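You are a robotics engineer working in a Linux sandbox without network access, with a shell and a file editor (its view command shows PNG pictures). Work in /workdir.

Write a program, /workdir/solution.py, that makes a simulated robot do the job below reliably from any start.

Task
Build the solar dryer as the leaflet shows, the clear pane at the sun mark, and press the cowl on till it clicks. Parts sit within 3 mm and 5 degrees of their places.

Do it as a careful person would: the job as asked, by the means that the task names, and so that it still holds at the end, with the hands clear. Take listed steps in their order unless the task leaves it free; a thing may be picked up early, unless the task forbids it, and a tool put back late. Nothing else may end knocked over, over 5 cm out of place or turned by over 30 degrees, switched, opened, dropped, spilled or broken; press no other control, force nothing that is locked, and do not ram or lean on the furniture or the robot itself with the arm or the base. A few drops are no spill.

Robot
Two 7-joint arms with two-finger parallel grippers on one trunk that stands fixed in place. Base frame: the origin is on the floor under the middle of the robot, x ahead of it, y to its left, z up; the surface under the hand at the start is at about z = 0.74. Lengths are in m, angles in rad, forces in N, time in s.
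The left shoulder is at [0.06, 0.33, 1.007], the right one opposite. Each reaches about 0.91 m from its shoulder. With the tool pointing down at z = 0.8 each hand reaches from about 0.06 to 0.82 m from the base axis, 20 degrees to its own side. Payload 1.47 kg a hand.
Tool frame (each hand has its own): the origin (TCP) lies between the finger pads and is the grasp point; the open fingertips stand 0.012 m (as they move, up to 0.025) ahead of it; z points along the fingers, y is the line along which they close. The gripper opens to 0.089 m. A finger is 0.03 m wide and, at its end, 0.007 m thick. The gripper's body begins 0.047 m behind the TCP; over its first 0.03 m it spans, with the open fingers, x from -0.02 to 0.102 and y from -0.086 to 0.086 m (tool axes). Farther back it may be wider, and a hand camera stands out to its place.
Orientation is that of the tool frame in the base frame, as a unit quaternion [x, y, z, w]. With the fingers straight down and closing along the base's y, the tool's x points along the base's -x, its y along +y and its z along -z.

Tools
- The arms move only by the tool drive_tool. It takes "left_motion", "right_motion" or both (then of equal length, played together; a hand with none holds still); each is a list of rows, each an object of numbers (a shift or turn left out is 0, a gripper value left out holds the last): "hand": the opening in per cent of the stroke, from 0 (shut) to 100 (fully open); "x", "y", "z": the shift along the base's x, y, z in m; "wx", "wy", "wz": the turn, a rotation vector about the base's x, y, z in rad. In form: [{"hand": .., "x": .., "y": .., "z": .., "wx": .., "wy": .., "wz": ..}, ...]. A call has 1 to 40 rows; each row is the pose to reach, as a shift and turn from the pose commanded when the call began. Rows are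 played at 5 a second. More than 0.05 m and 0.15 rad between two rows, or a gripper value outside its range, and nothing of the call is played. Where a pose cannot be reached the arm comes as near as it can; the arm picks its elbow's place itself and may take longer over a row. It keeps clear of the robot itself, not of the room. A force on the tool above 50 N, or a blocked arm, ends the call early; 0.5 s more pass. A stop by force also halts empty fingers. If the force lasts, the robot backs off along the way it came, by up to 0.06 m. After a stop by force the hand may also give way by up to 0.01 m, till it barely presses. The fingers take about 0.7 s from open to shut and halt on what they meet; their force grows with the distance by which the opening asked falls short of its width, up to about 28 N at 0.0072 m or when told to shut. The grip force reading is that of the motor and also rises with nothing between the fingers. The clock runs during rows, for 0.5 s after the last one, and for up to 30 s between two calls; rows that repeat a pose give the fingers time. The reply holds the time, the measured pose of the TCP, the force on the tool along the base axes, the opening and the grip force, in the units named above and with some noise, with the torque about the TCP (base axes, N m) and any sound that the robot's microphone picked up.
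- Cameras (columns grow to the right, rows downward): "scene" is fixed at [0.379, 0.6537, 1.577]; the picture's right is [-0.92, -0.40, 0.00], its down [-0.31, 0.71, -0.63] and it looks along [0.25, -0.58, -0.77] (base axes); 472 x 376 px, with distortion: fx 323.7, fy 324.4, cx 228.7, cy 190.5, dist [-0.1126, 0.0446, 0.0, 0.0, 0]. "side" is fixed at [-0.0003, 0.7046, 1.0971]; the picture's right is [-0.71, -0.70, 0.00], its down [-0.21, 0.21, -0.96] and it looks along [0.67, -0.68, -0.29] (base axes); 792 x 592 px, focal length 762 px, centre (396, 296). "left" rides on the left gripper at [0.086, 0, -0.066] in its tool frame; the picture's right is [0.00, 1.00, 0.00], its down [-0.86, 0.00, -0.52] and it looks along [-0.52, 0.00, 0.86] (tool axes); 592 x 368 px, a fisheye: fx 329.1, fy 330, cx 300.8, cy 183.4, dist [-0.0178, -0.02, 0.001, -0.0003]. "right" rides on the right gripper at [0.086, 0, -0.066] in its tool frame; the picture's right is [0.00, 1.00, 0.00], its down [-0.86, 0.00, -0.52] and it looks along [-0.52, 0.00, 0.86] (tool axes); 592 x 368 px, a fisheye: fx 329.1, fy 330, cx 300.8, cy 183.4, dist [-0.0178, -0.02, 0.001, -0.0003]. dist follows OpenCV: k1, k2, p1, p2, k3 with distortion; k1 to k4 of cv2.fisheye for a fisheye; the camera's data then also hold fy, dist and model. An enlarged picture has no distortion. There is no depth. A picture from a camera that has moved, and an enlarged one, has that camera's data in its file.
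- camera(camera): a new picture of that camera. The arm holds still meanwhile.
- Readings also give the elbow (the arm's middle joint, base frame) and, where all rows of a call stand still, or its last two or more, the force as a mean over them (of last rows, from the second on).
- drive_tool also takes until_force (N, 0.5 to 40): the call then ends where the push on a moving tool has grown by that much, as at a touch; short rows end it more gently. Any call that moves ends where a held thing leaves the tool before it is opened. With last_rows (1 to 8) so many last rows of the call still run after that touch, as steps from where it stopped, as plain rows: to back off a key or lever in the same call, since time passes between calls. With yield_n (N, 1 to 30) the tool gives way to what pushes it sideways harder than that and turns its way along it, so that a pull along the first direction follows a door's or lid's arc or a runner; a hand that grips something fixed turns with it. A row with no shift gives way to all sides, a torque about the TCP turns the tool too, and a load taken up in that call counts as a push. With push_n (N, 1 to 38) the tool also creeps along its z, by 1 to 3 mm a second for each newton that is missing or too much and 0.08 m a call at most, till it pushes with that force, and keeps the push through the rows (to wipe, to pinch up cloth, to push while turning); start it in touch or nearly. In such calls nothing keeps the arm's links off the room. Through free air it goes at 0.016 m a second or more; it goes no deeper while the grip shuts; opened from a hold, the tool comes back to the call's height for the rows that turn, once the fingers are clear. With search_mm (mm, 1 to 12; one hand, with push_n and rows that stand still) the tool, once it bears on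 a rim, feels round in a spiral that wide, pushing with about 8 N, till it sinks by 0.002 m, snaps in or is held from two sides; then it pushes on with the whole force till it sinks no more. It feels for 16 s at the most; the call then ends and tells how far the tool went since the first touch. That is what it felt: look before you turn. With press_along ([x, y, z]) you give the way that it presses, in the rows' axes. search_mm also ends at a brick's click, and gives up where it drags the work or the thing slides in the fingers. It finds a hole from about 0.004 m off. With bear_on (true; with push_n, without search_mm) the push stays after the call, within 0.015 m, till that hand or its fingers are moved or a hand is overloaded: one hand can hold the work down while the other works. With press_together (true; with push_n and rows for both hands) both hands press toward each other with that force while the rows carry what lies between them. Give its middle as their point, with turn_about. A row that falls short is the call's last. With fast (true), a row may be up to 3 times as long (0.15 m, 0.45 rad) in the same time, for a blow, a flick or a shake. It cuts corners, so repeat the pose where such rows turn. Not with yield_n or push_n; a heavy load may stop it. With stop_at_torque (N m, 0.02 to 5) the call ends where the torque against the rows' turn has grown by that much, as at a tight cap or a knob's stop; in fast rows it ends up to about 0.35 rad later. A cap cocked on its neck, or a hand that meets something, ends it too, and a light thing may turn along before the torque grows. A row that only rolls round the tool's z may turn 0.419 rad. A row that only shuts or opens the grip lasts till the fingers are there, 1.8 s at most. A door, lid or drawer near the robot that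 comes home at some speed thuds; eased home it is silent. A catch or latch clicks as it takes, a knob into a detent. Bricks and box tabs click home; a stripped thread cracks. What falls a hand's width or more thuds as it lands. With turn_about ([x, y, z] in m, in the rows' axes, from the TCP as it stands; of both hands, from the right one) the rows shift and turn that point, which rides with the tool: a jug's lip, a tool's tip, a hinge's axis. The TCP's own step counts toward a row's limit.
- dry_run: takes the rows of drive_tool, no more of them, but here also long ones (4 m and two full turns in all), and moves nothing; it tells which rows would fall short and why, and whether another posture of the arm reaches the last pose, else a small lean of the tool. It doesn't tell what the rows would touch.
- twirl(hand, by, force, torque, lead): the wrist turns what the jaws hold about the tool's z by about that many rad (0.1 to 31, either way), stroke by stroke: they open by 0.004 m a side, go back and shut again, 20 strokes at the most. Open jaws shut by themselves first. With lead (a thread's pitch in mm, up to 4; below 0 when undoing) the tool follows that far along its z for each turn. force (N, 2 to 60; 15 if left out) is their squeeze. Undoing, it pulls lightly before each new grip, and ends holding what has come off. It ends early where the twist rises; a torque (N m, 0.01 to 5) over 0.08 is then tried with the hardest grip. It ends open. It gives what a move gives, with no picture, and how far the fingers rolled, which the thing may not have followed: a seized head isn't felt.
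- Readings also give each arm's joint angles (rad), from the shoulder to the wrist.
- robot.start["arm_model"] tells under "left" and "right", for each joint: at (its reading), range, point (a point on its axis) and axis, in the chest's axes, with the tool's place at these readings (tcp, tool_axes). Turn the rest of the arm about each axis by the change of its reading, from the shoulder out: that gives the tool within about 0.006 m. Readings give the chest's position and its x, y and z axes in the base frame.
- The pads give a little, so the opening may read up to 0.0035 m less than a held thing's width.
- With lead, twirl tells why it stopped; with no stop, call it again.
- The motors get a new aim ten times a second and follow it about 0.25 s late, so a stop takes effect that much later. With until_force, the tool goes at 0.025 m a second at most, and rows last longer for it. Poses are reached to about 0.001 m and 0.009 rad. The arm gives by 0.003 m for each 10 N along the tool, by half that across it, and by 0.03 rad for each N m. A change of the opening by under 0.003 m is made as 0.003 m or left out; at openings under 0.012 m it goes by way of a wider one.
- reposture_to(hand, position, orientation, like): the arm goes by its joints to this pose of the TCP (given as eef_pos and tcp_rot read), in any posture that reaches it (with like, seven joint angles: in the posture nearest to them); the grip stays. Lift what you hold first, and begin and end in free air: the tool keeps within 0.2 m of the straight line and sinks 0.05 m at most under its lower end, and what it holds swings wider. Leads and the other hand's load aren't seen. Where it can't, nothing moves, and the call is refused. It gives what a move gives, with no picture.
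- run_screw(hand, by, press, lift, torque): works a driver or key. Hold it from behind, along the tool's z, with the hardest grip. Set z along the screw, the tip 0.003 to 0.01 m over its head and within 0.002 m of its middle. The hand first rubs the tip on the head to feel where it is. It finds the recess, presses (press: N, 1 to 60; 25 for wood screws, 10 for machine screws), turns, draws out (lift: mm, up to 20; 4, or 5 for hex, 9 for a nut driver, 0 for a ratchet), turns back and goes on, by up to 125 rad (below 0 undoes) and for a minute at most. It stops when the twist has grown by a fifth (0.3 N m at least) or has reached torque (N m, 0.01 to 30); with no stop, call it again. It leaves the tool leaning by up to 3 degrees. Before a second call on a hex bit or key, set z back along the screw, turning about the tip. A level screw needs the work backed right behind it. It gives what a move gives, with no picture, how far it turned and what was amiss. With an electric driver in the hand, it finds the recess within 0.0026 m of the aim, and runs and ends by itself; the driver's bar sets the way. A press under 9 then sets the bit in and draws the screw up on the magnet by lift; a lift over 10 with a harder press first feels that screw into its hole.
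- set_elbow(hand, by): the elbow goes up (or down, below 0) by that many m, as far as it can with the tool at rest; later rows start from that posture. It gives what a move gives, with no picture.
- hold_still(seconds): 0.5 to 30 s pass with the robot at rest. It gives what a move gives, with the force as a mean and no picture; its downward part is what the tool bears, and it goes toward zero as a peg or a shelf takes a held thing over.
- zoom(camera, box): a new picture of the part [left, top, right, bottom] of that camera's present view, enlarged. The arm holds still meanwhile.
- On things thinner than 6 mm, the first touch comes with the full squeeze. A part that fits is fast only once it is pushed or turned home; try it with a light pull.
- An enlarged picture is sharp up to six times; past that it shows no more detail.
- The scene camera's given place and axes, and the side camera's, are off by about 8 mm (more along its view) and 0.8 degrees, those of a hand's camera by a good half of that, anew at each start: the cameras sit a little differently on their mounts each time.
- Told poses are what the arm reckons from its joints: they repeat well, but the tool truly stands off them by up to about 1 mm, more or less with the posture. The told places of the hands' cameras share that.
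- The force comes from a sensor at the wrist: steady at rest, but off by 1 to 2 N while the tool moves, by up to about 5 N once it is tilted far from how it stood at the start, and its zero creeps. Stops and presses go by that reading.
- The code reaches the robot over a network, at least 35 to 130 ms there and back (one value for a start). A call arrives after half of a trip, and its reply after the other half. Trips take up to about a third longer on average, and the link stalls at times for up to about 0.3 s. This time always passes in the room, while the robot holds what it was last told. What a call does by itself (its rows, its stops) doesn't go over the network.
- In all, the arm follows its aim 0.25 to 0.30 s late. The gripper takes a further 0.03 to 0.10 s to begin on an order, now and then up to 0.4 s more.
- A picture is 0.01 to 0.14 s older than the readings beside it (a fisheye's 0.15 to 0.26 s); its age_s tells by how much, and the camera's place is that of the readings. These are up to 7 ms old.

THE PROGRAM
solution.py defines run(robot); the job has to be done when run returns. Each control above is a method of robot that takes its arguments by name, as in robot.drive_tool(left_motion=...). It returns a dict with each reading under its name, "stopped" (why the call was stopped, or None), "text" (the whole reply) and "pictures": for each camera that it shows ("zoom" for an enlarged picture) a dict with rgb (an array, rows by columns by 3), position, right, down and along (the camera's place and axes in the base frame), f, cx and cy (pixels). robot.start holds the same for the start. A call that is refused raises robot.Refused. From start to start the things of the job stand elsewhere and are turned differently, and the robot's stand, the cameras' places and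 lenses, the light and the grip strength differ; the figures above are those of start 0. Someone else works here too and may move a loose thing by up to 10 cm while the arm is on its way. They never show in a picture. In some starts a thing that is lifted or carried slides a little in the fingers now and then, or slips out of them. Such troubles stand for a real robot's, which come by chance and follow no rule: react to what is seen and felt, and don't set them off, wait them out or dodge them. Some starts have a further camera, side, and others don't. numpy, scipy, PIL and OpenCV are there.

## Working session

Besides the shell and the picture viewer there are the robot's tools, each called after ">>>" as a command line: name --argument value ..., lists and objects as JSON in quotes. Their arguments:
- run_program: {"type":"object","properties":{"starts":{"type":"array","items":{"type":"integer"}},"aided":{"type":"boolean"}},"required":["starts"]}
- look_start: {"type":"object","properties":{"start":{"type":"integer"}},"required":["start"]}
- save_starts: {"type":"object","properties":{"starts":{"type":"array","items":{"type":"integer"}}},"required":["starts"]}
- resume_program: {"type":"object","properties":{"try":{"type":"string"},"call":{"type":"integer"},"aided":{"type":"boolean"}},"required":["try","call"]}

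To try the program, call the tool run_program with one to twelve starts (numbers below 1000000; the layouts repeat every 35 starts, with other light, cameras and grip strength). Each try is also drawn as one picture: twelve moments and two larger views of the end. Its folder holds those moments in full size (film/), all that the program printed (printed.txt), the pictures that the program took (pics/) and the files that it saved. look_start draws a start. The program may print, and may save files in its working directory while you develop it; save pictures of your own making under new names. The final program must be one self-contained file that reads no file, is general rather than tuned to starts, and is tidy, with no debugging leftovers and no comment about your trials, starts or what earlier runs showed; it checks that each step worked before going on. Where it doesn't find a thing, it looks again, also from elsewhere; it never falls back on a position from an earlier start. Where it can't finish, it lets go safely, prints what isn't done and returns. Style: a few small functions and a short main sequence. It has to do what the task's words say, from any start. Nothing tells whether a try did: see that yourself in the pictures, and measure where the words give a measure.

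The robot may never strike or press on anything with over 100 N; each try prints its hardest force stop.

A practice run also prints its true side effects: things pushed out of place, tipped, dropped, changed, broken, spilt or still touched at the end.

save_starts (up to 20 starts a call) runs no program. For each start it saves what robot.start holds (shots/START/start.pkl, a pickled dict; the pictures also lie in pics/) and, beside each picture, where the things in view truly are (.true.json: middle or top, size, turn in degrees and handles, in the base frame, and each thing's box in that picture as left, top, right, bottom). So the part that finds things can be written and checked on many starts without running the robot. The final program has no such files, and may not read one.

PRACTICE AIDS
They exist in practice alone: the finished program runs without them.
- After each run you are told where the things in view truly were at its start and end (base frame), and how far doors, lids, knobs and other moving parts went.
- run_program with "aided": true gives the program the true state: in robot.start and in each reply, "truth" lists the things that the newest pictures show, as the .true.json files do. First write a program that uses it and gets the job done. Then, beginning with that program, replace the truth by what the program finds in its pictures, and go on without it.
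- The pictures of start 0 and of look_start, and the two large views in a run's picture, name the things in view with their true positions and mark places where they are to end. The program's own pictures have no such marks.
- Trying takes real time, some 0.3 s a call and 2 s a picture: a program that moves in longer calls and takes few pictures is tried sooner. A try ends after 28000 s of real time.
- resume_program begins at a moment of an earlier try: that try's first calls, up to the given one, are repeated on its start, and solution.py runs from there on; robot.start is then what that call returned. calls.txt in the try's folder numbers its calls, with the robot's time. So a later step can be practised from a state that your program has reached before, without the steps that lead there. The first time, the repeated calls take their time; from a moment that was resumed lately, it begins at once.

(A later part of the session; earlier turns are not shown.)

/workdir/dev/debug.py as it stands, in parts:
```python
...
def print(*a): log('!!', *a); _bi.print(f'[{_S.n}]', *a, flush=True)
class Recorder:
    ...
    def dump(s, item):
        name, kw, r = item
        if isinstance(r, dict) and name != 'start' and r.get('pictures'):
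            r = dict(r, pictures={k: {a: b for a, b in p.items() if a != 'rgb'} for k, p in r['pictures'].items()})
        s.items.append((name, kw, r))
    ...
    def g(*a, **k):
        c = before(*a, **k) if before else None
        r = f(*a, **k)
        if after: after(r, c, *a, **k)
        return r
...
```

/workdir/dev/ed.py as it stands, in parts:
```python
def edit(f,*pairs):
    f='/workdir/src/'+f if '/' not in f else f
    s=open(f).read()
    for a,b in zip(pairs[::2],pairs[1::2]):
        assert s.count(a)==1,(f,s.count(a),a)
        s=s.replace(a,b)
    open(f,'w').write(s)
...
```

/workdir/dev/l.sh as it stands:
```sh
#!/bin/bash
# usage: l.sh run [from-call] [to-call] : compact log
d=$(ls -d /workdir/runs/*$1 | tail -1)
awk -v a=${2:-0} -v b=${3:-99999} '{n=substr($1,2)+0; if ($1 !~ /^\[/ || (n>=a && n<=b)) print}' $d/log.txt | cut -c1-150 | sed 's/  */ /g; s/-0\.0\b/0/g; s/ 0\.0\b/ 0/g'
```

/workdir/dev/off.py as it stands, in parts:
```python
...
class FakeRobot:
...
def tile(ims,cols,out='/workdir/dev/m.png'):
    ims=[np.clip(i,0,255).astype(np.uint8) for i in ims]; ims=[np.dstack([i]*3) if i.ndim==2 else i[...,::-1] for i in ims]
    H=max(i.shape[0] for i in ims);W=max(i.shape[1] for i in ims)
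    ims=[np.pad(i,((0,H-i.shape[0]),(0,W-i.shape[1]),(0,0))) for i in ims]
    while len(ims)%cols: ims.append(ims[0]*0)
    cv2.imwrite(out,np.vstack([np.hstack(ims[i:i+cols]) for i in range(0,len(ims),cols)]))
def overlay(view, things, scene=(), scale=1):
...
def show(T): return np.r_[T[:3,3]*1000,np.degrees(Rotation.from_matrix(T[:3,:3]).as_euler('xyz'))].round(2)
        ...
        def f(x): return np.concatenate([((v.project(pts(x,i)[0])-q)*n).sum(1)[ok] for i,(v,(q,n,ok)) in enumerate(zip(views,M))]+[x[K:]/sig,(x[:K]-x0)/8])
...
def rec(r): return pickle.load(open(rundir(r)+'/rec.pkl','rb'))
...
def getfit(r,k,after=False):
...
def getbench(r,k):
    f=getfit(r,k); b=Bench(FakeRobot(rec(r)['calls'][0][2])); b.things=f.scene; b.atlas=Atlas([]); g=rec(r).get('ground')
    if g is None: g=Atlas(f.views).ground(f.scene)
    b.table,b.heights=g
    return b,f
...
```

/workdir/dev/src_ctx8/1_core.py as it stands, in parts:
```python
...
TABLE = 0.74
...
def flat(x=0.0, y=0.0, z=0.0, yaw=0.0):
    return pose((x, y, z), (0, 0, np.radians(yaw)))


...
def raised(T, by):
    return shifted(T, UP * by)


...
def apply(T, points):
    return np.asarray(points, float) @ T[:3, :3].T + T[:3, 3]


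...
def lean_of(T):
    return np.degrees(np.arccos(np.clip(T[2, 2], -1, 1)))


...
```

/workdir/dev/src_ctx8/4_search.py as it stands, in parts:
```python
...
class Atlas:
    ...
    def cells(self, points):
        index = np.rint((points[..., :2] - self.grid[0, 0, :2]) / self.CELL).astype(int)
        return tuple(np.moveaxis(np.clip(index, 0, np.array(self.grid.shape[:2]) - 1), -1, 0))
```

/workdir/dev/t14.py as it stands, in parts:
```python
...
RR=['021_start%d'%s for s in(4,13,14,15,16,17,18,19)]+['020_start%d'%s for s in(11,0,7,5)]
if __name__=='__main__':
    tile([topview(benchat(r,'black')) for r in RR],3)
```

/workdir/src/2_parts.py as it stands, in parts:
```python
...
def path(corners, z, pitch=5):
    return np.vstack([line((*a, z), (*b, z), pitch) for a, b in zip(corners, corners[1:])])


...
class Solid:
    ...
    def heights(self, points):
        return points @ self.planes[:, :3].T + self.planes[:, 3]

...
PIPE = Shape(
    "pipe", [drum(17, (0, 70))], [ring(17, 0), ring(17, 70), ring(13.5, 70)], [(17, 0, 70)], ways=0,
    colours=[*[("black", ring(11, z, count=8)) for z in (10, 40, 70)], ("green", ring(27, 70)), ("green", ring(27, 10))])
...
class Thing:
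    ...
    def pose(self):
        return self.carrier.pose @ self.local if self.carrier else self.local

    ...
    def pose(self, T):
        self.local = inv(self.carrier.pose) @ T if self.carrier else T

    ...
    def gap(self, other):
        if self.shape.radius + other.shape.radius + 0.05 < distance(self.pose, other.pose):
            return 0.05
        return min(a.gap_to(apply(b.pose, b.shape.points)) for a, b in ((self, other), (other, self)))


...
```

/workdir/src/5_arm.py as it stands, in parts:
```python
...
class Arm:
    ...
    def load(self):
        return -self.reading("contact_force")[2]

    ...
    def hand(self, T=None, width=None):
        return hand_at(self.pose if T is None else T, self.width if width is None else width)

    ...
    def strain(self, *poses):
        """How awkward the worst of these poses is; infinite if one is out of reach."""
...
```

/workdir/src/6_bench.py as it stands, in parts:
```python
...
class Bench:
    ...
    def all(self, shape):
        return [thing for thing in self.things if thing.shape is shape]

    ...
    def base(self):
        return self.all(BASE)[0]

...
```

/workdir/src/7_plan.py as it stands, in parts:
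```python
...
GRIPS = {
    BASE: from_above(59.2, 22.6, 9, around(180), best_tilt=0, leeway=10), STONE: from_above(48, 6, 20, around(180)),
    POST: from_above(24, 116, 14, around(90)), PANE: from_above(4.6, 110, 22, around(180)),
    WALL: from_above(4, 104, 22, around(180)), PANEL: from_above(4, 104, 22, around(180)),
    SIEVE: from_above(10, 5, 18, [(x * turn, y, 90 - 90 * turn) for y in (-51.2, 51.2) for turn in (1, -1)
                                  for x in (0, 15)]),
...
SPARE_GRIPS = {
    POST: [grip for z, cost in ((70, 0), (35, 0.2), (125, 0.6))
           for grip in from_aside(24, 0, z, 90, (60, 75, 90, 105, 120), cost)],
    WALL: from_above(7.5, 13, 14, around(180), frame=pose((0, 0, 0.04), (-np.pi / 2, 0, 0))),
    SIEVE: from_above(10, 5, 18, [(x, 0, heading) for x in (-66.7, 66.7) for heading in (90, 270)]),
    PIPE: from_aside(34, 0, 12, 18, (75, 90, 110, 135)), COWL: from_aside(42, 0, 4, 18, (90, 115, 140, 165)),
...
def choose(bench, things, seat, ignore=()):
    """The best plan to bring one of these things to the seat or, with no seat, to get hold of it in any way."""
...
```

>>> run_program --starts '[50,52,53,78,76,81,84,73]' --aided true

```text
start 50: the program ran to its end; ended at 1360 s after 711 calls; force stops 0; side effects: none; picture: runs/026_start50/film.png
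truly, at the start (base frame, m): dryer base middle [0.608, -0.051, 0.753], turned -88.0 degrees; heat stone middle [0.376, 0.401, 0.751], turned -155.0 degrees; grooved post middle [0.492, 0.372, 0.829], turned -73.0 degrees; grooved post middle [0.545, 0.388, 0.829], turned 107.0 degrees; grooved post middle [0.597, 0.405, 0.829], turned 17.0 degrees; grooved post middle [0.65, 0.421, 0.829], turned -73.0 degrees; runner wall middle [0.605, 0.281, 0.813], turned 170.0 degrees; runner wall middle [0.577, 0.113, 0.813], turned -10.0 degrees; black panel middle [0.595, 0.219, 0.814], turned -10.0 degrees; clear pane middle [0.587, 0.172, 0.814], turned -10.0 degrees; drying sieve middle [0.408, 0.146, 0.749], turned -4.0 degrees; drying sieve middle [0.418, -0.2, 0.749], turned -179.0 degrees; dryer roof middle [0.601, -0.297, 0.753], turned -89.0 degrees; chimney pipe middle [0.769, -0.299, 0.775], turned 47.0 degrees; stem thermometer middle [0.646, -0.473, 0.761], turned -37.0 degrees; chimney cowl middle [0.455, -0.327, 0.76], turned -52.0 degrees
truly, at the end (base frame, m): dryer base middle [0.505, -0.045, 0.753], turned -90.0 degrees; heat stone middle [0.505, -0.045, 0.773], turned 90.0 degrees; grooved post middle [0.44, 0.04, 0.831], turned -90.0 degrees; grooved post middle [0.44, -0.13, 0.831], turned 0.0 degrees; grooved post middle [0.57, 0.04, 0.831], turned -180.0 degrees; grooved post middle [0.57, -0.131, 0.831], turned 90.0 degrees; runner wall middle [0.505, -0.12, 0.83], turned 180.0 degrees; runner wall middle [0.506, 0.03, 0.83], turned 0.0 degrees; black panel middle [0.571, -0.046, 0.83], turned -90.0 degrees; clear pane middle [0.44, -0.045, 0.83], turned -90.0 degrees; drying sieve middle [0.505, -0.045, 0.815], turned 90.0 degrees; drying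 sieve middle [0.505, -0.045, 0.859], turned 90.0 degrees; dryer roof middle [0.505, -0.044, 0.915], turned -90.0 degrees; chimney pipe middle [0.816, -0.31, 0.757], turned 77.0 degrees; stem thermometer middle [0.646, -0.473, 0.761], turned -37.0 degrees; chimney cowl middle [0.455, -0.327, 0.76], turned -52.0 degrees
[50] Trying again: the sieve slipped out.
[420] Trying again: the sieve has turned in the hand.
[577] Trying again: the pipe slipped out.
[606] Trying again: the pipe is out of reach.
[632] Trying again: the pipe is out of reach.
[658] Trying again: the pipe is out of reach.
[684] Trying again: the pipe is out of reach.
[710] Stopped: the pipe is out of reach. Not done: pipe, cowl, thermometer.

start 52: the program ran to its end; ended at 1023 s after 575 calls; force stops 0; side effects: none; picture: runs/026_start52/film.png
truly, at the start (base frame, m): dryer base middle [0.705, -0.007, 0.753], turned -92.0 degrees; heat stone middle [0.475, 0.389, 0.751], turned -157.0 degrees; grooved post middle [0.59, 0.45, 0.829], turned -94.0 degrees; grooved post middle [0.645, 0.446, 0.829], turned 86.0 degrees; grooved post middle [0.7, 0.443, 0.829], turned -4.0 degrees; grooved post middle [0.754, 0.439, 0.829], turned -94.0 degrees; runner wall middle [0.766, 0.326, 0.813], turned 167.0 degrees; runner wall middle [0.728, 0.159, 0.813], turned -13.0 degrees; black panel middle [0.752, 0.264, 0.814], turned -13.0 degrees; clear pane middle [0.741, 0.217, 0.814], turned -13.0 degrees; drying sieve middle [0.547, 0.244, 0.749], turned -151.0 degrees; drying sieve middle [0.503, -0.203, 0.749], turned -98.0 degrees; dryer roof middle [0.706, -0.263, 0.753], turned -86.0 degrees; chimney pipe middle [0.611, -0.504, 0.775], turned -68.0 degrees; stem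 thermometer middle [0.88, -0.381, 0.761], turned 33.0 degrees; chimney cowl middle [0.714, -0.483, 0.76], turned -112.0 degrees
truly, at the end (base frame, m): dryer base middle [0.581, 0.0, 0.753], turned -90.0 degrees; heat stone middle [0.581, 0.0, 0.773], turned 90.0 degrees; grooved post middle [0.646, 0.085, 0.831], turned -180.0 degrees; grooved post middle [0.646, -0.084, 0.831], turned 90.0 degrees; grooved post middle [0.516, -0.085, 0.831], turned 0.0 degrees; grooved post middle [0.516, 0.085, 0.831], turned -90.0 degrees; runner wall middle [0.581, -0.075, 0.83], turned -180.0 degrees; runner wall middle [0.581, 0.075, 0.83], turned 0.0 degrees; black panel middle [0.646, 0.0, 0.83], turned -90.0 degrees; clear pane middle [0.516, 0.0, 0.83], turned -90.0 degrees; drying sieve middle [0.581, 0.0, 0.859], turned -89.0 degrees; drying sieve middle [0.581, 0.0, 0.815], turned -90.0 degrees; dryer roof middle [0.581, 0.0, 0.915], turned -90.0 degrees; chimney pipe middle [0.582, 0.0, 0.944], turned -58.0 degrees; stem thermometer middle [0.552, -0.059, 0.901], turned -10.0 degrees; chimney cowl middle [0.582, 0.0, 0.989], turned -103.0 degrees
[572] The solar dryer is built.

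start 53: the program ran to its end; ended at 1172 s after 642 calls; force stops 0; side effects: none; picture: runs/026_start53/film.png
truly, at the start (base frame, m): dryer base middle [0.689, -0.058, 0.753], turned -80.0 degrees; heat stone middle [0.489, 0.307, 0.751], turned -31.0 degrees; grooved post middle [0.635, 0.357, 0.829], turned -87.0 degrees; grooved post middle [0.69, 0.36, 0.829], turned 93.0 degrees; grooved post middle [0.745, 0.362, 0.829], turned 3.0 degrees; grooved post middle [0.8, 0.365, 0.829], turned -87.0 degrees; runner wall middle [0.658, 0.291, 0.813], turned 177.0 degrees; runner wall middle [0.65, 0.12, 0.813], turned -3.0 degrees; black panel middle [0.655, 0.228, 0.814], turned -3.0 degrees; clear pane middle [0.653, 0.18, 0.814], turned -3.0 degrees; drying sieve middle [0.467, 0.111, 0.749], turned -101.0 degrees; drying sieve middle [0.492, -0.199, 0.749], turned -75.0 degrees; dryer roof middle [0.707, -0.371, 0.753], turned 12.0 degrees; chimney pipe middle [0.721, -0.567, 0.775], turned -90.0 degrees; stem thermometer middle [0.456, -0.325, 0.761], turned 171.0 degrees; chimney cowl middle [0.481, -0.549, 0.76], turned -127.0 degrees
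truly, at the end (base frame, m): dryer base middle [0.55, -0.03, 0.753], turned -90.0 degrees; heat stone middle [0.55, -0.03, 0.773], turned -90.0 degrees; grooved post middle [0.615, -0.115, 0.831], turned 90.0 degrees; grooved post middle [0.616, 0.054, 0.831], turned 180.0 degrees; grooved post middle [0.485, -0.115, 0.831], turned 1.0 degrees; grooved post middle [0.485, 0.055, 0.831], turned -91.0 degrees; runner wall middle [0.55, -0.105, 0.83], turned 180.0 degrees; runner wall middle [0.551, 0.044, 0.83], turned 0.0 degrees; black panel middle [0.616, -0.031, 0.83], turned -90.0 degrees; clear pane middle [0.485, -0.03, 0.83], turned -90.0 degrees; drying sieve middle [0.551, -0.031, 0.859], turned -90.0 degrees; drying sieve middle [0.551, -0.031, 0.815], turned -90.0 degrees; dryer roof middle [0.551, -0.03, 0.915], turned -90.0 degrees; chimney pipe middle [0.552, -0.029, 0.944], turned -80.0 degrees; stem thermometer middle [0.522, -0.09, 0.901], turned -91.0 degrees; chimney cowl middle [0.552, -0.029, 0.989], turned -118.0 degrees
[640] The solar dryer is built.

start 78: the program ran to its end; ended at 1439 s after 729 calls; force stops 0; side effects: none; picture: runs/026_start78/film.png
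truly, at the start (base frame, m): dryer base middle [0.647, -0.099, 0.753], turned -90.0 degrees; heat stone middle [0.485, -0.063, 0.751], turned -51.0 degrees; grooved post middle [0.66, 0.351, 0.829], turned -107.0 degrees; grooved post middle [0.713, 0.335, 0.829], turned 73.0 degrees; grooved post middle [0.765, 0.319, 0.829], turned -17.0 degrees; grooved post middle [0.818, 0.303, 0.829], turned -107.0 degrees; runner wall middle [0.711, 0.229, 0.813], turned 175.0 degrees; runner wall middle [0.697, 0.058, 0.813], turned -5.0 degrees; black panel middle [0.705, 0.166, 0.814], turned -5.0 degrees; clear pane middle [0.702, 0.118, 0.814], turned -5.0 degrees; drying sieve middle [0.528, 0.136, 0.749], turned 3.0 degrees; drying sieve middle [0.503, -0.343, 0.749], turned -92.0 degrees; dryer roof middle [0.715, -0.361, 0.753], turned -79.0 degrees; chimney pipe middle [0.837, -0.53, 0.775], turned 45.0 degrees; stem thermometer middle [0.519, -0.22, 0.761], turned 12.0 degrees; chimney cowl middle [0.591, -0.615, 0.76], turned 28.0 degrees
truly, at the end (base frame, m): dryer base middle [0.522, -0.06, 0.753], turned -90.0 degrees; heat stone middle [0.522, -0.06, 0.773], turned 90.0 degrees; grooved post middle [0.587, 0.025, 0.831], turned -180.0 degrees; grooved post middle [0.587, -0.144, 0.831], turned 90.0 degrees; grooved post middle [0.457, -0.145, 0.831], turned 0.0 degrees; grooved post middle [0.457, 0.025, 0.831], turned -90.0 degrees; runner wall middle [0.522, -0.135, 0.83], turned -180.0 degrees; runner wall middle [0.522, 0.014, 0.83], turned 0.0 degrees; black panel middle [0.586, -0.06, 0.83], turned -90.0 degrees; clear pane middle [0.457, -0.061, 0.83], turned -90.0 degrees; drying sieve middle [0.522, -0.059, 0.859], turned 90.0 degrees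; drying sieve middle [0.522, -0.06, 0.815], turned -90.0 degrees; dryer roof middle [0.523, -0.059, 0.915], turned -90.0 degrees; chimney pipe middle [0.523, -0.059, 0.944], turned 36.0 degrees; stem thermometer middle [0.493, -0.12, 0.901], turned -90.0 degrees; chimney cowl middle [0.523, -0.059, 0.989], turned 19.0 degrees
[631] Trying again: the thermometer slipped out.
[727] The solar dryer is built.

start 76: the program ran to its end; ended at 1197 s after 671 calls; force stops 0; side effects: none; picture: runs/026_start76/film.png
truly, at the start (base frame, m): dryer base middle [0.696, -0.042, 0.753], turned -91.0 degrees; heat stone middle [0.76, 0.474, 0.751], turned -13.0 degrees; grooved post middle [0.599, 0.356, 0.829], turned -91.0 degrees; grooved post middle [0.654, 0.356, 0.829], turned 89.0 degrees; grooved post middle [0.709, 0.355, 0.829], turned -1.0 degrees; grooved post middle [0.764, 0.355, 0.829], turned -91.0 degrees; runner wall middle [0.701, 0.279, 0.813], turned 174.0 degrees; runner wall middle [0.684, 0.109, 0.813], turned -6.0 degrees; black panel middle [0.695, 0.216, 0.814], turned -6.0 degrees; clear pane middle [0.69, 0.169, 0.814], turned -6.0 degrees; drying sieve middle [0.509, 0.128, 0.749], turned -83.0 degrees; drying sieve middle [0.511, -0.156, 0.749], turned 179.0 degrees; dryer roof middle [0.711, -0.304, 0.753], turned 86.0 degrees; chimney pipe middle [0.718, -0.482, 0.775], turned 113.0 degrees; stem thermometer middle [0.475, -0.338, 0.76], turned 23.0 degrees; chimney cowl middle [0.633, -0.477, 0.76], turned -53.0 degrees
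truly, at the end (base frame, m): dryer base middle [0.565, -0.045, 0.753], turned -90.0 degrees; heat stone middle [0.565, -0.045, 0.773], turned -90.0 degrees; grooved post middle [0.63, 0.039, 0.831], turned 180.0 degrees; grooved post middle [0.63, -0.13, 0.831], turned 90.0 degrees; grooved post middle [0.499, -0.13, 0.831], turned 0.0 degrees; grooved post middle [0.5, 0.04, 0.831], turned -90.0 degrees; runner wall middle [0.564, -0.12, 0.83], turned 180.0 degrees; runner wall middle [0.565, 0.029, 0.83], turned 0.0 degrees; black panel middle [0.629, -0.046, 0.83], turned -90.0 degrees; clear pane middle [0.5, -0.045, 0.83], turned -91.0 degrees; drying sieve middle [0.565, -0.046, 0.815], turned -90.0 degrees; drying sieve middle [0.565, -0.046, 0.859], turned 90.0 degrees; dryer roof middle [0.565, -0.045, 0.915], turned -90.0 degrees; chimney pipe middle [0.565, -0.045, 0.944], turned 103.0 degrees; stem thermometer middle [0.536, -0.106, 0.901], turned -90.0 degrees; chimney cowl middle [0.565, -0.045, 0.989], turned -43.0 degrees
[669] The solar dryer is built.

start 81: the program ran to its end; ended at 1325 s after 746 calls; force stops 0; side effects: none; picture: runs/026_start81/film.png
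truly, at the start (base frame, m): dryer base middle [0.629, -0.104, 0.753], turned -97.0 degrees; heat stone middle [0.431, 0.411, 0.751], turned 122.0 degrees; grooved post middle [0.514, 0.314, 0.829], turned -89.0 degrees; grooved post middle [0.569, 0.314, 0.829], turned 91.0 degrees; grooved post middle [0.624, 0.315, 0.829], turned 1.0 degrees; grooved post middle [0.679, 0.315, 0.829], turned -89.0 degrees; runner wall middle [0.621, 0.233, 0.813], turned 173.0 degrees; runner wall middle [0.599, 0.063, 0.813], turned -7.0 degrees; black panel middle [0.613, 0.17, 0.814], turned -7.0 degrees; clear pane middle [0.607, 0.122, 0.814], turned -7.0 degrees; drying sieve middle [0.424, 0.002, 0.749], turned 166.0 degrees; drying sieve middle [0.415, -0.179, 0.749], turned -72.0 degrees; dryer roof middle [0.638, -0.386, 0.753], turned -92.0 degrees; chimney pipe middle [0.745, -0.567, 0.775], turned 166.0 degrees; stem thermometer middle [0.536, -0.423, 0.765], turned 111.0 degrees; chimney cowl middle [0.459, -0.556, 0.76], turned -25.0 degrees
truly, at the end (base frame, m): dryer base middle [0.506, -0.09, 0.753], turned -90.0 degrees; heat stone middle [0.506, -0.089, 0.773], turned 90.0 degrees; grooved post middle [0.441, -0.004, 0.831], turned -90.0 degrees; grooved post middle [0.441, -0.174, 0.831], turned 0.0 degrees; grooved post middle [0.571, -0.174, 0.831], turned 90.0 degrees; grooved post middle [0.571, -0.005, 0.831], turned 180.0 degrees; runner wall middle [0.506, -0.164, 0.83], turned 180.0 degrees; runner wall middle [0.507, -0.015, 0.83], turned 0.0 degrees; black panel middle [0.571, -0.089, 0.83], turned -90.0 degrees; clear pane middle [0.441, -0.089, 0.83], turned -90.0 degrees; drying sieve middle [0.506, -0.09, 0.815], turned -90.0 degrees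; drying sieve middle [0.507, -0.089, 0.859], turned 90.0 degrees; dryer roof middle [0.507, -0.089, 0.915], turned -90.0 degrees; chimney pipe middle [0.507, -0.088, 0.944], turned 176.0 degrees; stem thermometer middle [0.477, -0.148, 0.901], turned -89.0 degrees; chimney cowl middle [0.507, -0.088, 0.989], turned -17.0 degrees
[428] Trying again: the sieve was not gripped.
[464] Trying again: the sieve slipped out.
[744] The solar dryer is built.

start 84: the program ran to its end; ended at 1052 s after 598 calls; force stops 0; side effects: none; picture: runs/026_start84/film.png
truly, at the start (base frame, m): dryer base middle [0.657, -0.01, 0.753], turned -85.0 degrees; heat stone middle [0.481, 0.464, 0.751], turned 156.0 degrees; grooved post middle [0.589, 0.428, 0.829], turned -100.0 degrees; grooved post middle [0.643, 0.418, 0.829], turned 80.0 degrees; grooved post middle [0.697, 0.408, 0.829], turned -10.0 degrees; grooved post middle [0.751, 0.399, 0.829], turned -100.0 degrees; runner wall middle [0.62, 0.323, 0.813], turned -167.0 degrees; runner wall middle [0.659, 0.157, 0.813], turned 13.0 degrees; black panel middle [0.634, 0.262, 0.814], turned 13.0 degrees; clear pane middle [0.645, 0.215, 0.814], turned 13.0 degrees; drying sieve middle [0.471, 0.212, 0.749], turned -98.0 degrees; drying sieve middle [0.46, -0.236, 0.749], turned -94.0 degrees; dryer roof middle [0.66, -0.255, 0.753], turned -90.0 degrees; chimney pipe middle [0.765, -0.412, 0.775], turned -135.0 degrees; stem thermometer middle [0.918, -0.245, 0.761], turned -160.0 degrees; chimney cowl middle [0.55, -0.457, 0.76], turned 79.0 degrees
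truly, at the end (base frame, m): dryer base middle [0.55, -0.015, 0.753], turned -90.0 degrees; heat stone middle [0.55, -0.015, 0.773], turned 90.0 degrees; grooved post middle [0.615, -0.1, 0.831], turned 90.0 degrees; grooved post middle [0.616, 0.07, 0.831], turned 180.0 degrees; grooved post middle [0.486, 0.07, 0.831], turned -90.0 degrees; grooved post middle [0.485, -0.1, 0.831], turned 0.0 degrees; runner wall middle [0.55, -0.09, 0.83], turned -180.0 degrees; runner wall middle [0.551, 0.06, 0.83], turned 0.0 degrees; black panel middle [0.616, -0.015, 0.83], turned -90.0 degrees; clear pane middle [0.486, -0.015, 0.83], turned -90.0 degrees; drying sieve middle [0.551, -0.014, 0.859], turned -90.0 degrees; drying sieve middle [0.55, -0.015, 0.815], turned -90.0 degrees; dryer roof middle [0.551, -0.014, 0.915], turned -90.0 degrees; chimney pipe middle [0.552, -0.013, 0.944], turned -125.0 degrees; stem thermometer middle [0.522, -0.074, 0.901], turned -88.0 degrees; chimney cowl middle [0.552, -0.013, 0.989], turned 89.0 degrees
[596] The solar dryer is built.

start 73: the program ran to its end; ended at 1320 s after 727 calls; force stops 0; side effects: none; picture: runs/026_start73/film.png
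truly, at the start (base frame, m): dryer base middle [0.565, 0.015, 0.753], turned 2.0 degrees; heat stone middle [0.446, 0.465, 0.751], turned -83.0 degrees; grooved post middle [0.621, 0.392, 0.829], turned -83.0 degrees; grooved post middle [0.675, 0.398, 0.829], turned 97.0 degrees; grooved post middle [0.73, 0.405, 0.829], turned 7.0 degrees; grooved post middle [0.785, 0.411, 0.829], turned -83.0 degrees; runner wall middle [0.672, 0.316, 0.813], turned -175.0 degrees; runner wall middle [0.688, 0.146, 0.813], turned 5.0 degrees; black panel middle [0.678, 0.254, 0.814], turned 5.0 degrees; clear pane middle [0.682, 0.206, 0.814], turned 5.0 degrees; drying sieve middle [0.491, 0.219, 0.749], turned -70.0 degrees; drying sieve middle [0.455, -0.186, 0.749], turned 84.0 degrees; dryer roof middle [0.644, -0.226, 0.753], turned -97.0 degrees; chimney pipe middle [0.816, -0.499, 0.775], turned 62.0 degrees; stem thermometer middle [0.578, -0.389, 0.761], turned 179.0 degrees; chimney cowl middle [0.656, -0.438, 0.76], turned -3.0 degrees
truly, at the end (base frame, m): dryer base middle [0.49, 0.03, 0.753], turned -90.0 degrees; heat stone middle [0.491, 0.03, 0.773], turned -90.0 degrees; grooved post middle [0.425, -0.055, 0.831], turned 0.0 degrees; grooved post middle [0.556, 0.115, 0.831], turned 180.0 degrees; grooved post middle [0.555, -0.055, 0.831], turned 89.0 degrees; grooved post middle [0.425, 0.115, 0.831], turned -90.0 degrees; runner wall middle [0.491, -0.045, 0.83], turned 180.0 degrees; runner wall middle [0.491, 0.105, 0.83], turned 0.0 degrees; black panel middle [0.556, 0.03, 0.83], turned -90.0 degrees; clear pane middle [0.425, 0.03, 0.83], turned -90.0 degrees; drying sieve middle [0.49, 0.031, 0.815], turned -90.0 degrees; drying sieve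 middle [0.491, 0.03, 0.859], turned 90.0 degrees; dryer roof middle [0.49, 0.031, 0.915], turned -90.0 degrees; chimney pipe middle [0.49, 0.031, 0.944], turned 72.0 degrees; stem thermometer middle [0.46, -0.03, 0.901], turned -90.0 degrees; chimney cowl middle [0.49, 0.031, 0.989], turned 7.0 degrees
[607] Trying again: the thermometer was not gripped.
[724] The solar dryer is built.
```

```bash
cd /workdir; dev/l.sh 026_start50 565 612 | cut -c1-170 | head -40; python - <<'E'
exec(open('/workdir/dev/off.py').read())
F=rec('026_start50')['fits']
print([(i,f['n'],len(f['views'])) for i,f in enumerate(F) if 575<f['n']<612 and (i==0 or F[i-1]['n']!=f['n'])])
E
```

```text
[566 1026s] fit#326 base + rl 0.49 d= 0.2 0 0 0 0 0.1
[566 1026s] fit#327 base + r 0.66 d= 0.2 0.2 0.3 0.1 0 0.1
[566 1026s] fit#328 base + l 0.60 d= -0.6 -0.1 -1.1 -0.2 -0.1 -0.1
[566 1026s] fit#329 roof rl 0.71 d= 0 0 0 0 0 0
[566 1026s] fit#330 roof rl 0.71 d= 0.2 -0.4 0.5 0 -0.1 -0.1
[566 1026s] SEATED roof True 0.5 -0.4 0.5 0 -0.1 0
[567 1031s] MOUNT pipe
[567 1031s] plan pipe right cost 0.21 pick [ 765. -305. 802.] hd 54 tilt 26 put [502. -51. 971.] hd 64
[570 1040s] fit#331 pipe + r 0.72 d= -1.4 0 0 0 0 0
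[570 1040s] plan pipe right cost 0.06 pick [ 764. -305. 802.] hd 54 tilt 26 put [502. -51. 971.] hd 64
[573 1044s] fit#332 pipe + r 0.78 d= 0.3 -0.2 0 0 0 0
[575 1049s] took, width 0.0336
[576 1051s] way [ 764 -305 967] [ 693 -178 967] [ 693 -178 967] [ 623 -132 967] [ 623 -132 1019] [ 502 -51 1019]
[577 1053s] stopped: stopped in row 5 (right hand): the held thing left the tool; the commanded pose is now the measured one
[577 1053s] TEXT heard: thud
[577 1053s] !! Trying again: the pipe slipped out.
[585 1066s] fit#333 base + r 0.55 d= 0.1 0 0 0 0 0
[585 1066s] fit#334 base + r 0.55 d= 0 0 0 0 0 0
[600 1091s] fit#341.. best pipe 0.18 d= 186.4 -72.9 173.0 2.2 3.0 -90.2
[606 1106s] fit#342.. best pipe 0.44 d= -0.3 -0.7 1.3 1.1 -0.8 -150.4
[606 1106s] fit#386.. best pipe 56.07 d= 0 -0.1 0 0 0 0
[606 1106s] fit#388 pipe rrr 0.55 d= 0 0 0 0 0 0
[606 1106s] examine#342 pipe 0.44 from [ 817. -310. 755.] to [ 816. -310. 754.] lean 91
[606 1106s] FOUND pipe True [ 816. -310. 754.] lean 91 yaw -103 truth [ 816. -310. 757.] tilt 90 yaw 77.0
[606 1106s] MOUNT pipe
[606 1106s] plan pipe None
[606 1106s] plan None None
[606 1106s] !! Trying again: the pipe is out of reach.
[609 1124s] fit#389 base + r 0.56 d= -0.4 0 0 0 0 0
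[609 1124s] fit#390 base + r 0.56 d= 0 0 0 0 0 0
[(333, 585, 1), (335, 600, 6), (342, 606, 3), (389, 609, 1)]
```

```bash
cd /workdir; cat > dev/t24.py <<'E'
exec(open('/workdir/dev/off.py').read())
r='026_start50'; b,g=getbench(r,388); t=g.thing; t.pose=g.result
for a in b.arms: a.reply=rec(r)['calls'][606][2]
print(show(t.pose), 'axis',t.pose[:3,2])
arm=b.arms[1]; grips=GRIPS[PIPE]+SPARE_GRIPS[PIPE]
rows=[]
for k,gp in enumerate(grips):
    pick=t.pose@gp.pose
    if pick[2,2]>-0.2: continue
    h=arm.hand(pick,gp.opening); low=apply(h.pose,h.shape.points)[:,2].min()-TABLE
    rows.append((k,round(180-lean_of(pick)),round(np.degrees(np.arctan2(pick[1,2],pick[0,2]))),round(pick[2,1],2),round(low*1000),round(arm.strain(pick,raised(pick,.1)),2),round(b.gap(h,[t])*1000),round(np.linalg.norm(pick[:3,3]-0.247*pick[:3,2]-arm.points[0]),3)))
for x in sorted(rows,key=lambda x:x[5])[:25]: print(x)
tile([overlay(v,[t],b.things,0.6) for v in g.views],3)
E
python dev/t24.py | sed 's/np.float64//g'
```

```text
[ 849.9  -317.59  755.07   91.04  -12.87 -103.01] axis [-0.98  0.22 -0.02]
(107, 73, -17, (-0.22), -70, (0.0), -97, (0.543))
(114, 76, -22, (-0.51), -67, 0.0, -118, (0.555))
(115, 69, -27, (-0.51), -53, 0.0, -114, (0.564))
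(116, 62, -32, (-0.51), -38, (0.0), -129, (0.578))
(117, 56, -37, (-0.51), -23, (0.0), -129, (0.598))
(123, 69, -40, (-0.75), -34, 0.0, -140, (0.603))
(100, 73, -11, (0.09), -69, (0.01), -76, (0.533))
(124, 65, -47, (-0.75), -24, (0.02), -152, (0.627))
(118, 50, -44, (-0.51), -16, (0.04), -140, (0.623))
(125, 61, -54, (-0.75), -21, (0.06), -169, (0.654))
(131, 76, -52, (-0.92), -44, (0.06), -166, (0.655))
(245, 28, 41, (-0.39), -7, (0.07), -7, (0.689))
(108, 66, -19, (-0.22), -55, (0.08), -95, (0.546))
(237, 44, 54, (-0.66), -15, (0.08), -15, (0.687))
(132, 73, -60, (-0.92), -42, (0.13), -236, (0.685))
(109, 58, -21, (-0.22), -38, (0.2), -95, (0.556))
(229, 61, 59, (-0.86), -23, (0.23), -23, (0.696))
(110, 50, -24, (-0.22), -20, (0.24), -99, (0.573))
(111, 43, -27, (-0.22), -8, (0.24), -97, (0.595))
(101, 65, -10, (0.09), -53, (0.25), -65, (0.532))
(253, 17, 5, (-0.09), 2, (0.31), -206, (0.702))
(80, 78, 10, (0.86), -44, inf, -44, (0.529))
(81, 74, 17, (0.86), -40, inf, -40, (0.534))
(82, 71, 25, (0.86), -36, inf, -36, (0.547))
(83, 68, 33, (0.86), -32, inf, -32, (0.567))
```

View /workdir/dev/m.png

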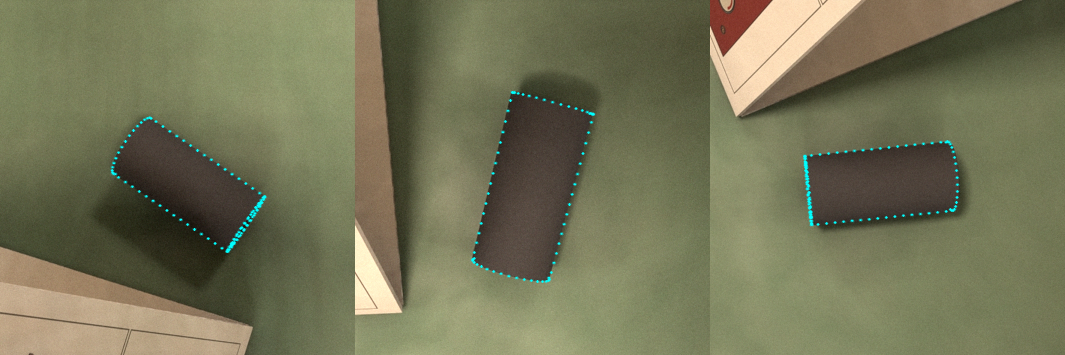

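```bash
cd /workdir; cat >> dev/t24.py <<'E'
H=b.heights.copy(); im=np.dstack([np.clip(H*800,0,255),b.table*90,(H<0)*120]).astype(np.uint8)
for th in b.things:
    for so in th.shape.solids[:1]:
        P=apply(th.pose,so.points); cv2.polylines(im,[cv2.convexHull(np.int32(b.atlas.cells(P)).T[:,::-1].copy())],True,(255,255,255),1)
im=cv2.resize(im[::-1,::-1],None,fx=1.6,fy=1.6,interpolation=cv2.INTER_NEAREST)
s=getfit(r,335).views
tile([im,s[4].image,s[3].image,cv2.imread('/workdir/runs/026_start50/pics/000_scene.png')[...,::-1]],2)
E
python dev/t24.py >/dev/null
```

```text
(no output)
```

View /workdir/dev/m.png

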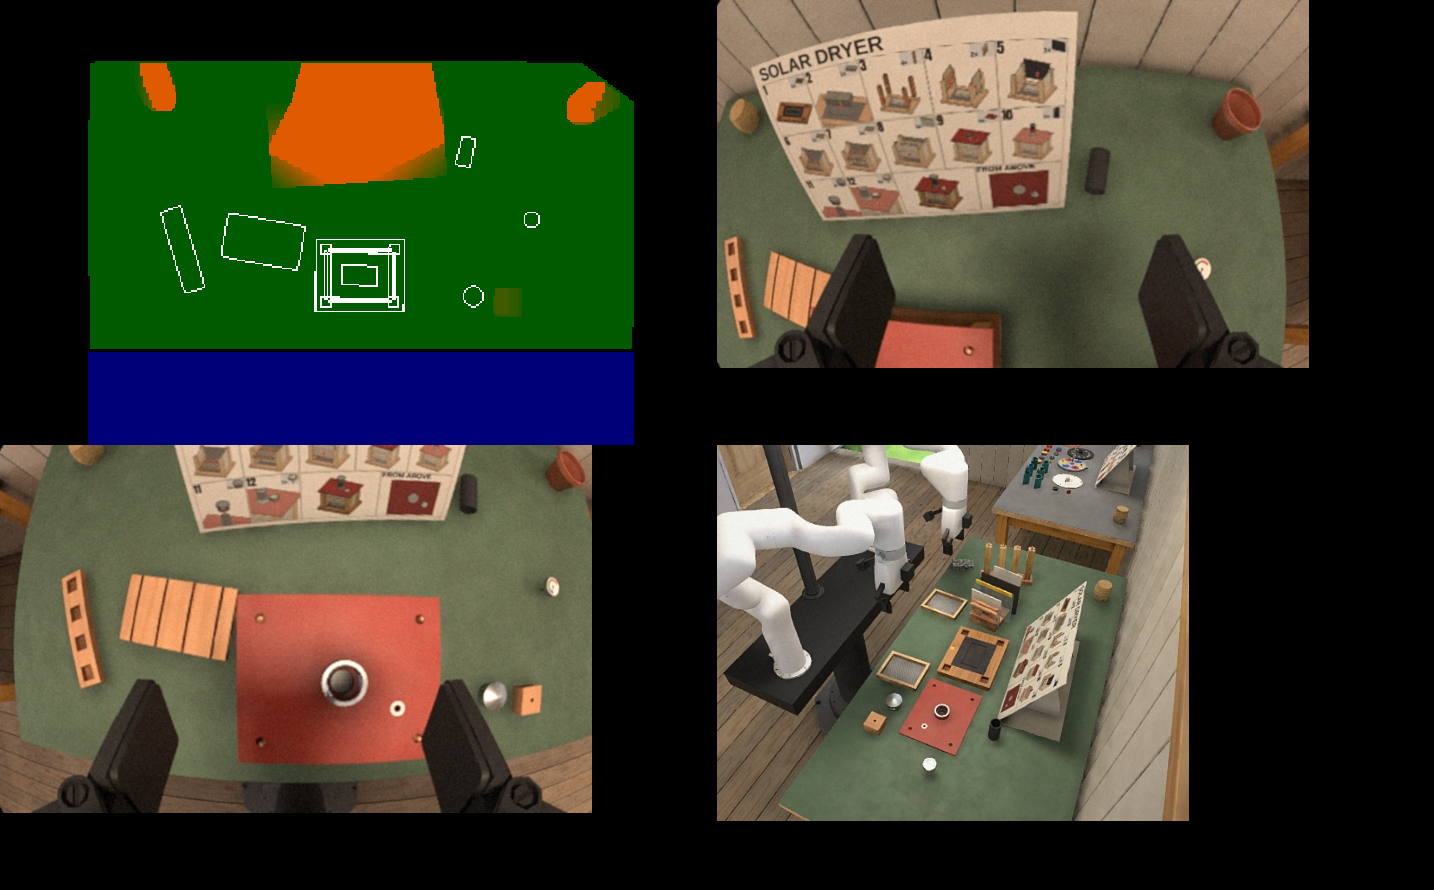

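```bash
cd /workdir; for r in runs/0{1[5-9],2[0-9]}_*; do grep -h 'slipped out' $r/printed.txt 2>/dev/null | head -1 | sed "s|^|$(basename $r | cut -d_ -f2) |" ; done | sed 's/\[[0-9]*\] Trying again: the //; s/ slipped out.//' | sort -u | awk '{$1=""; print}' | sort | uniq -c | sort -rn; ls runs | grep -E '^0(1[5-9]|2)' | cut -d_ -f2 | sort -u | wc -l; grep -h 'FOUND \(black\|clear\)' runs/0*/log.txt | cut -c1-150 | head
```

```text
      7  post
      4  stone
      4  sieve
      3  thermometer
      2  runner wall
      2  roof
      1  pipe
      1  cowl
46
[323 563s]   FOUND black panel True [753. 266. 814.] lean 0 yaw -13 truth [753. 267. 814.] tilt 0 yaw -13.0
[547 944s]   FOUND black panel True [697. 218. 808.] lean 0 yaw 174 truth [695. 218. 814.] tilt 0 yaw -6.0
```

```bash
cd /workdir; for r in runs/0{1[5-9],2[0-9]}_*; do awk -v r=$(basename $r) '/slipped out/{s=1} s&&/FOUND/{sub(/.*FOUND /,""); print r, $0; s=0}' $r/log.txt 2>/dev/null; done | sed 's/  */ /g; s/True.*truth//; s/False.*truth/ NOTFOUND/' | sort -k2,2 -s | awk '!seen[$2 $3 $4 $5]++' | cut -c1-90
```

```text
020_start1 cowl  [ 614. -523. 760.] tilt 153 yaw 68.0
020_start5 cowl  [ 819. -434. 760.] tilt 153 yaw -33.0
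026_start50 pipe  [ 816. -310. 757.] tilt 90 yaw 77.0
019_start6 post  [ 584. -129. 831.] tilt 0 yaw 90.0
022_start1 post  [567. 418. 764.] tilt 100 yaw 89.0
023_start6 post  NOTFOUND [600. 356. 829.] tilt 0 yaw -91.0
024_start36 post  [448. 347. 829.] tilt 0 yaw 90.0
025_start48 post  [573. -86. 845.] tilt 0 yaw 83.0
025_start48 post  [620. 381. 823.] tilt 0 yaw -88.0
025_start48 post  [617. 369. 823.] tilt 0 yaw -84.0
025_start49 post  [517. 307. 823.] tilt 0 yaw -94.0
025_start50 post  [667. 426. 829.] tilt 14 yaw -73.0
019_start6 roof  NOTFOUND [ 711. -304. 753.] tilt 0 yaw 86.0
020_start5 roof  [ 914. -381. 753.] tilt 0 yaw 85.0
022_start8 roof  [ 716. -361. 753.] tilt 0 yaw -80.0
022_start8 roof  [ 716. -362. 753.] tilt 0 yaw -80.0
020_start6 runner wall  NOTFOUND [ 520. -119. 830.] tilt 0 yaw -180.0
023_start47 runner wall  [549. 369. 769.] tilt 75 yaw -166.0
019_start2 sieve  [445. 146. 749.] tilt 0 yaw -76.0
024_start36 sieve  [422. 209. 749.] tilt 0 yaw -156.0
024_start43 sieve  [529. 138. 749.] tilt 0 yaw 3.0
024_start43 sieve  [529. 141. 749.] tilt 0 yaw 4.0
026_start50 sieve  [ 418. -199. 749.] tilt 0 yaw -179.0
026_start81 sieve  [ 581. -662. 749.] tilt 0 yaw -4.0
020_start0 stone  [457. 396. 751.] tilt 0 yaw -112.0
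024_start36 stone  [662. 365. 751.] tilt 0 yaw -51.0
024_start43 stone  [506. -13. 751.] tilt 0 yaw -63.0
025_start50 stone  [417. 272. 751.] tilt 0 yaw -172.0
020_start8 thermometer  [ 626. -1039. 19.] tilt 90 yaw 6.0
024_start6 thermometer  [ 472. -346. 760.] tilt 180 yaw 21.0
026_start78 thermometer  [ 457. -526. 760.] tilt 180 yaw -71.0
```

```bash
cd /workdir; cat > dev/t25.py <<'E'
exec(open('/workdir/dev/off.py').read())
# share of random resting poses near a part's way that some grip reaches
import collections
rng=np.random.default_rng(1)
REST={'post':[(90,None)],'stone':[(0,0),(90,0),(90,90)],'sieve':[(0,0),(180,0)],'runner wall':[(-90,0),(75,0)],'dryer':[], 'roof':[(0,0),(163,0)],'pipe':[(90,0)],'cowl':[(153,0),(85,0)],'thermometer':[(58,0),(180,0)]}
stat=collections.defaultdict(lambda:[0,0]); fails=[]
names=sys.argv[2].split(',')
for r in sorted(glob.glob('/workdir/runs/026_*'))+sorted(glob.glob('/workdir/runs/024_*'))[:int(sys.argv[1])]:
    F=rec(r)['fits']
    for name in names:
        ks=[k for k,f in enumerate(F) if f['n']>60 and f['scene'][f['thing']][0]==name and len(f['views'])==1 and f['scene'][f['thing']][1][2,3]<0.76]
        if not ks: continue
        b,g=getbench(r,ks[-1]); t=g.thing; o=t.pose[:2,3].copy(); t.carrier=None
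        for a in b.arms: a.reply=rec(r)['calls'][g.n][2]
        for lean,roll in REST[name]:
            for _ in range(3):
                for _ in range(200):
                    xy=o+(b.base.pose[:2,3]-o)*rng.uniform(0,.5)+rng.normal(0,.06,2)
                    T=flat(*xy,0,rng.uniform(0,360))@pose(w=(np.radians(lean),0,0))@flat(yaw=90*rng.integers(4) if roll is None else roll)@pose(-t.shape.middle)
                    T[2,3]+=TABLE-apply(T,t.shape.points)[:,2].min(); t.pose=T
                    if b.gap(t,[t])>0.002 and b.table[b.atlas.cells(t.corners)].all(): break
                else: continue
                p=choose(b,[t],None); s=stat[name,lean,roll]; s[1]+=1; s[0]+=p is None
                if p is None: fails.append((r,ks[-1],T)); print(r[-7:],name,lean,(t.middle*1000).round()[:2],f'gap {b.gap(t,[t])*1000:.0f}',flush=True)
    rec.cache_clear()
print(dict(stat)); pickle.dump(fails,open(f'/workdir/dev/fails_{names[0]}.pkl','wb'))
E
(timeout 560 python dev/t25.py 4 pipe,cowl,thermometer > dev/o1.txt 2>&1 & timeout 560 python dev/t25.py 4 "post,stone,runner wall,roof" > dev/o2.txt 2>&1; wait); tail -1 dev/o1.txt; tail -1 dev/o2.txt; grep -v '^{' dev/o1.txt | head -30
```

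```text
KeyError: 'left_eef_pos'
KeyError: 'left_eef_pos'
Traceback (most recent call last):
  File "/workdir/dev/t25.py", line 23, in <module>
    p=choose(b,[t],None); s=stat[name,lean,roll]; s[1]+=1; s[0]+=p is None
  File "sol", line 1358, in choose
  File "sol", line 1305, in plans_for
  File "sol", line 671, in pose
  File "sol", line 667, in reading
KeyError: 'left_eef_pos'
```

```bash
cd /workdir; python - <<'E'
import sys; sys.path.insert(0,'dev'); from ed import *
edit('/workdir/dev/t25.py',"        for a in b.arms: a.reply=rec(r)['calls'][g.n][2]\n","")
E
(timeout 560 python dev/t25.py 4 pipe,cowl,thermometer > dev/o1.txt 2>&1 & timeout 560 python dev/t25.py 4 "post,stone,runner wall,roof" > dev/o2.txt 2>&1; wait); tail -1 dev/o1.txt; tail -1 dev/o2.txt; grep -v '^{' dev/o1.txt | head -30
```

```text
{('pipe', 90, 0): [3, 36], ('cowl', 153, 0): [0, 33], ('cowl', 85, 0): [2, 33], ('thermometer', 58, 0): [2, 24], ('thermometer', 180, 0): [2, 24]}
{('post', 90, None): [20, 36], ('stone', 0, 0): [6, 33], ('stone', 90, 0): [2, 33], ('stone', 90, 90): [1, 33], ('runner wall', -90, 0): [16, 26], ('runner wall', 75, 0): [12, 30], ('roof', 0, 0): [0, 36], ('roof', 163, 0): [7, 36]}
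start50 pipe 90 [ 714. -227.] gap 50
start76 pipe 90 [ 665. -441.] gap 5
start84 thermometer 58 [ 758. -142.] gap 50
start84 thermometer 58 [ 760. -123.] gap 50
start84 thermometer 180 [ 960. -212.] gap 50
start84 thermometer 180 [ 947. -369.] gap 50
start36 pipe 90 [ 334. -353.] gap 50
start36 cowl 85 [ 671. -196.] gap 11
start37 cowl 85 [ 502. -485.] gap 50
```

```bash
cd /workdir; cat > dev/t26.py <<'E'
exec(open('/workdir/dev/off.py').read())
def topview(b,t,extra=(),half=0.22,s=0.7):
    c=t.middle; n=int(2*half*1000*s); im=np.full((n,n,3),255,np.uint8)
    g=np.stack(np.meshgrid(c[0]+half-np.arange(n)/1000/s,c[1]+half-np.arange(n)/1000/s,indexing='ij'),-1)
    H=b.heights[b.atlas.cells(g)]; im[H>0]=(255,200,160); im[~b.table[b.atlas.cells(g)]]=(200,200,255)
    for th,col in [(x,(255,0,0) if x is t else (0,0,0)) for x in b.things]+[(x,(0,150,0)) for x in extra]:
        for so in th.shape.solids[:None if col[1] else 1]:
            P=apply(th.pose,so.points); uv=np.c_[(c[1]+half-P[:,1]),(c[0]+half-P[:,0])]*1000*s
            cv2.polylines(im,[cv2.convexHull(uv.astype(np.int32))],True,col,1)
    cv2.putText(im,f'{t.shape.name[-5:]} {c[0]:.2f} {c[1]:.2f}',(3,12),0,.45,(0,0,255)); im[0]=im[:,0]=0
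    return im
if __name__=='__main__':
    fails=pickle.load(open(sys.argv[1],'rb')); ims=[]
    for r,k,T in fails[::int(sys.argv[2])][:20]:
        b,g=getbench(r,k); t=g.thing; t.carrier=None; t.pose=T; ims.append(topview(b,t,s=0.55))
    tile(ims,5)
E
python dev/t26.py dev/fails_post.pkl 3
```

```text
(no output)
```

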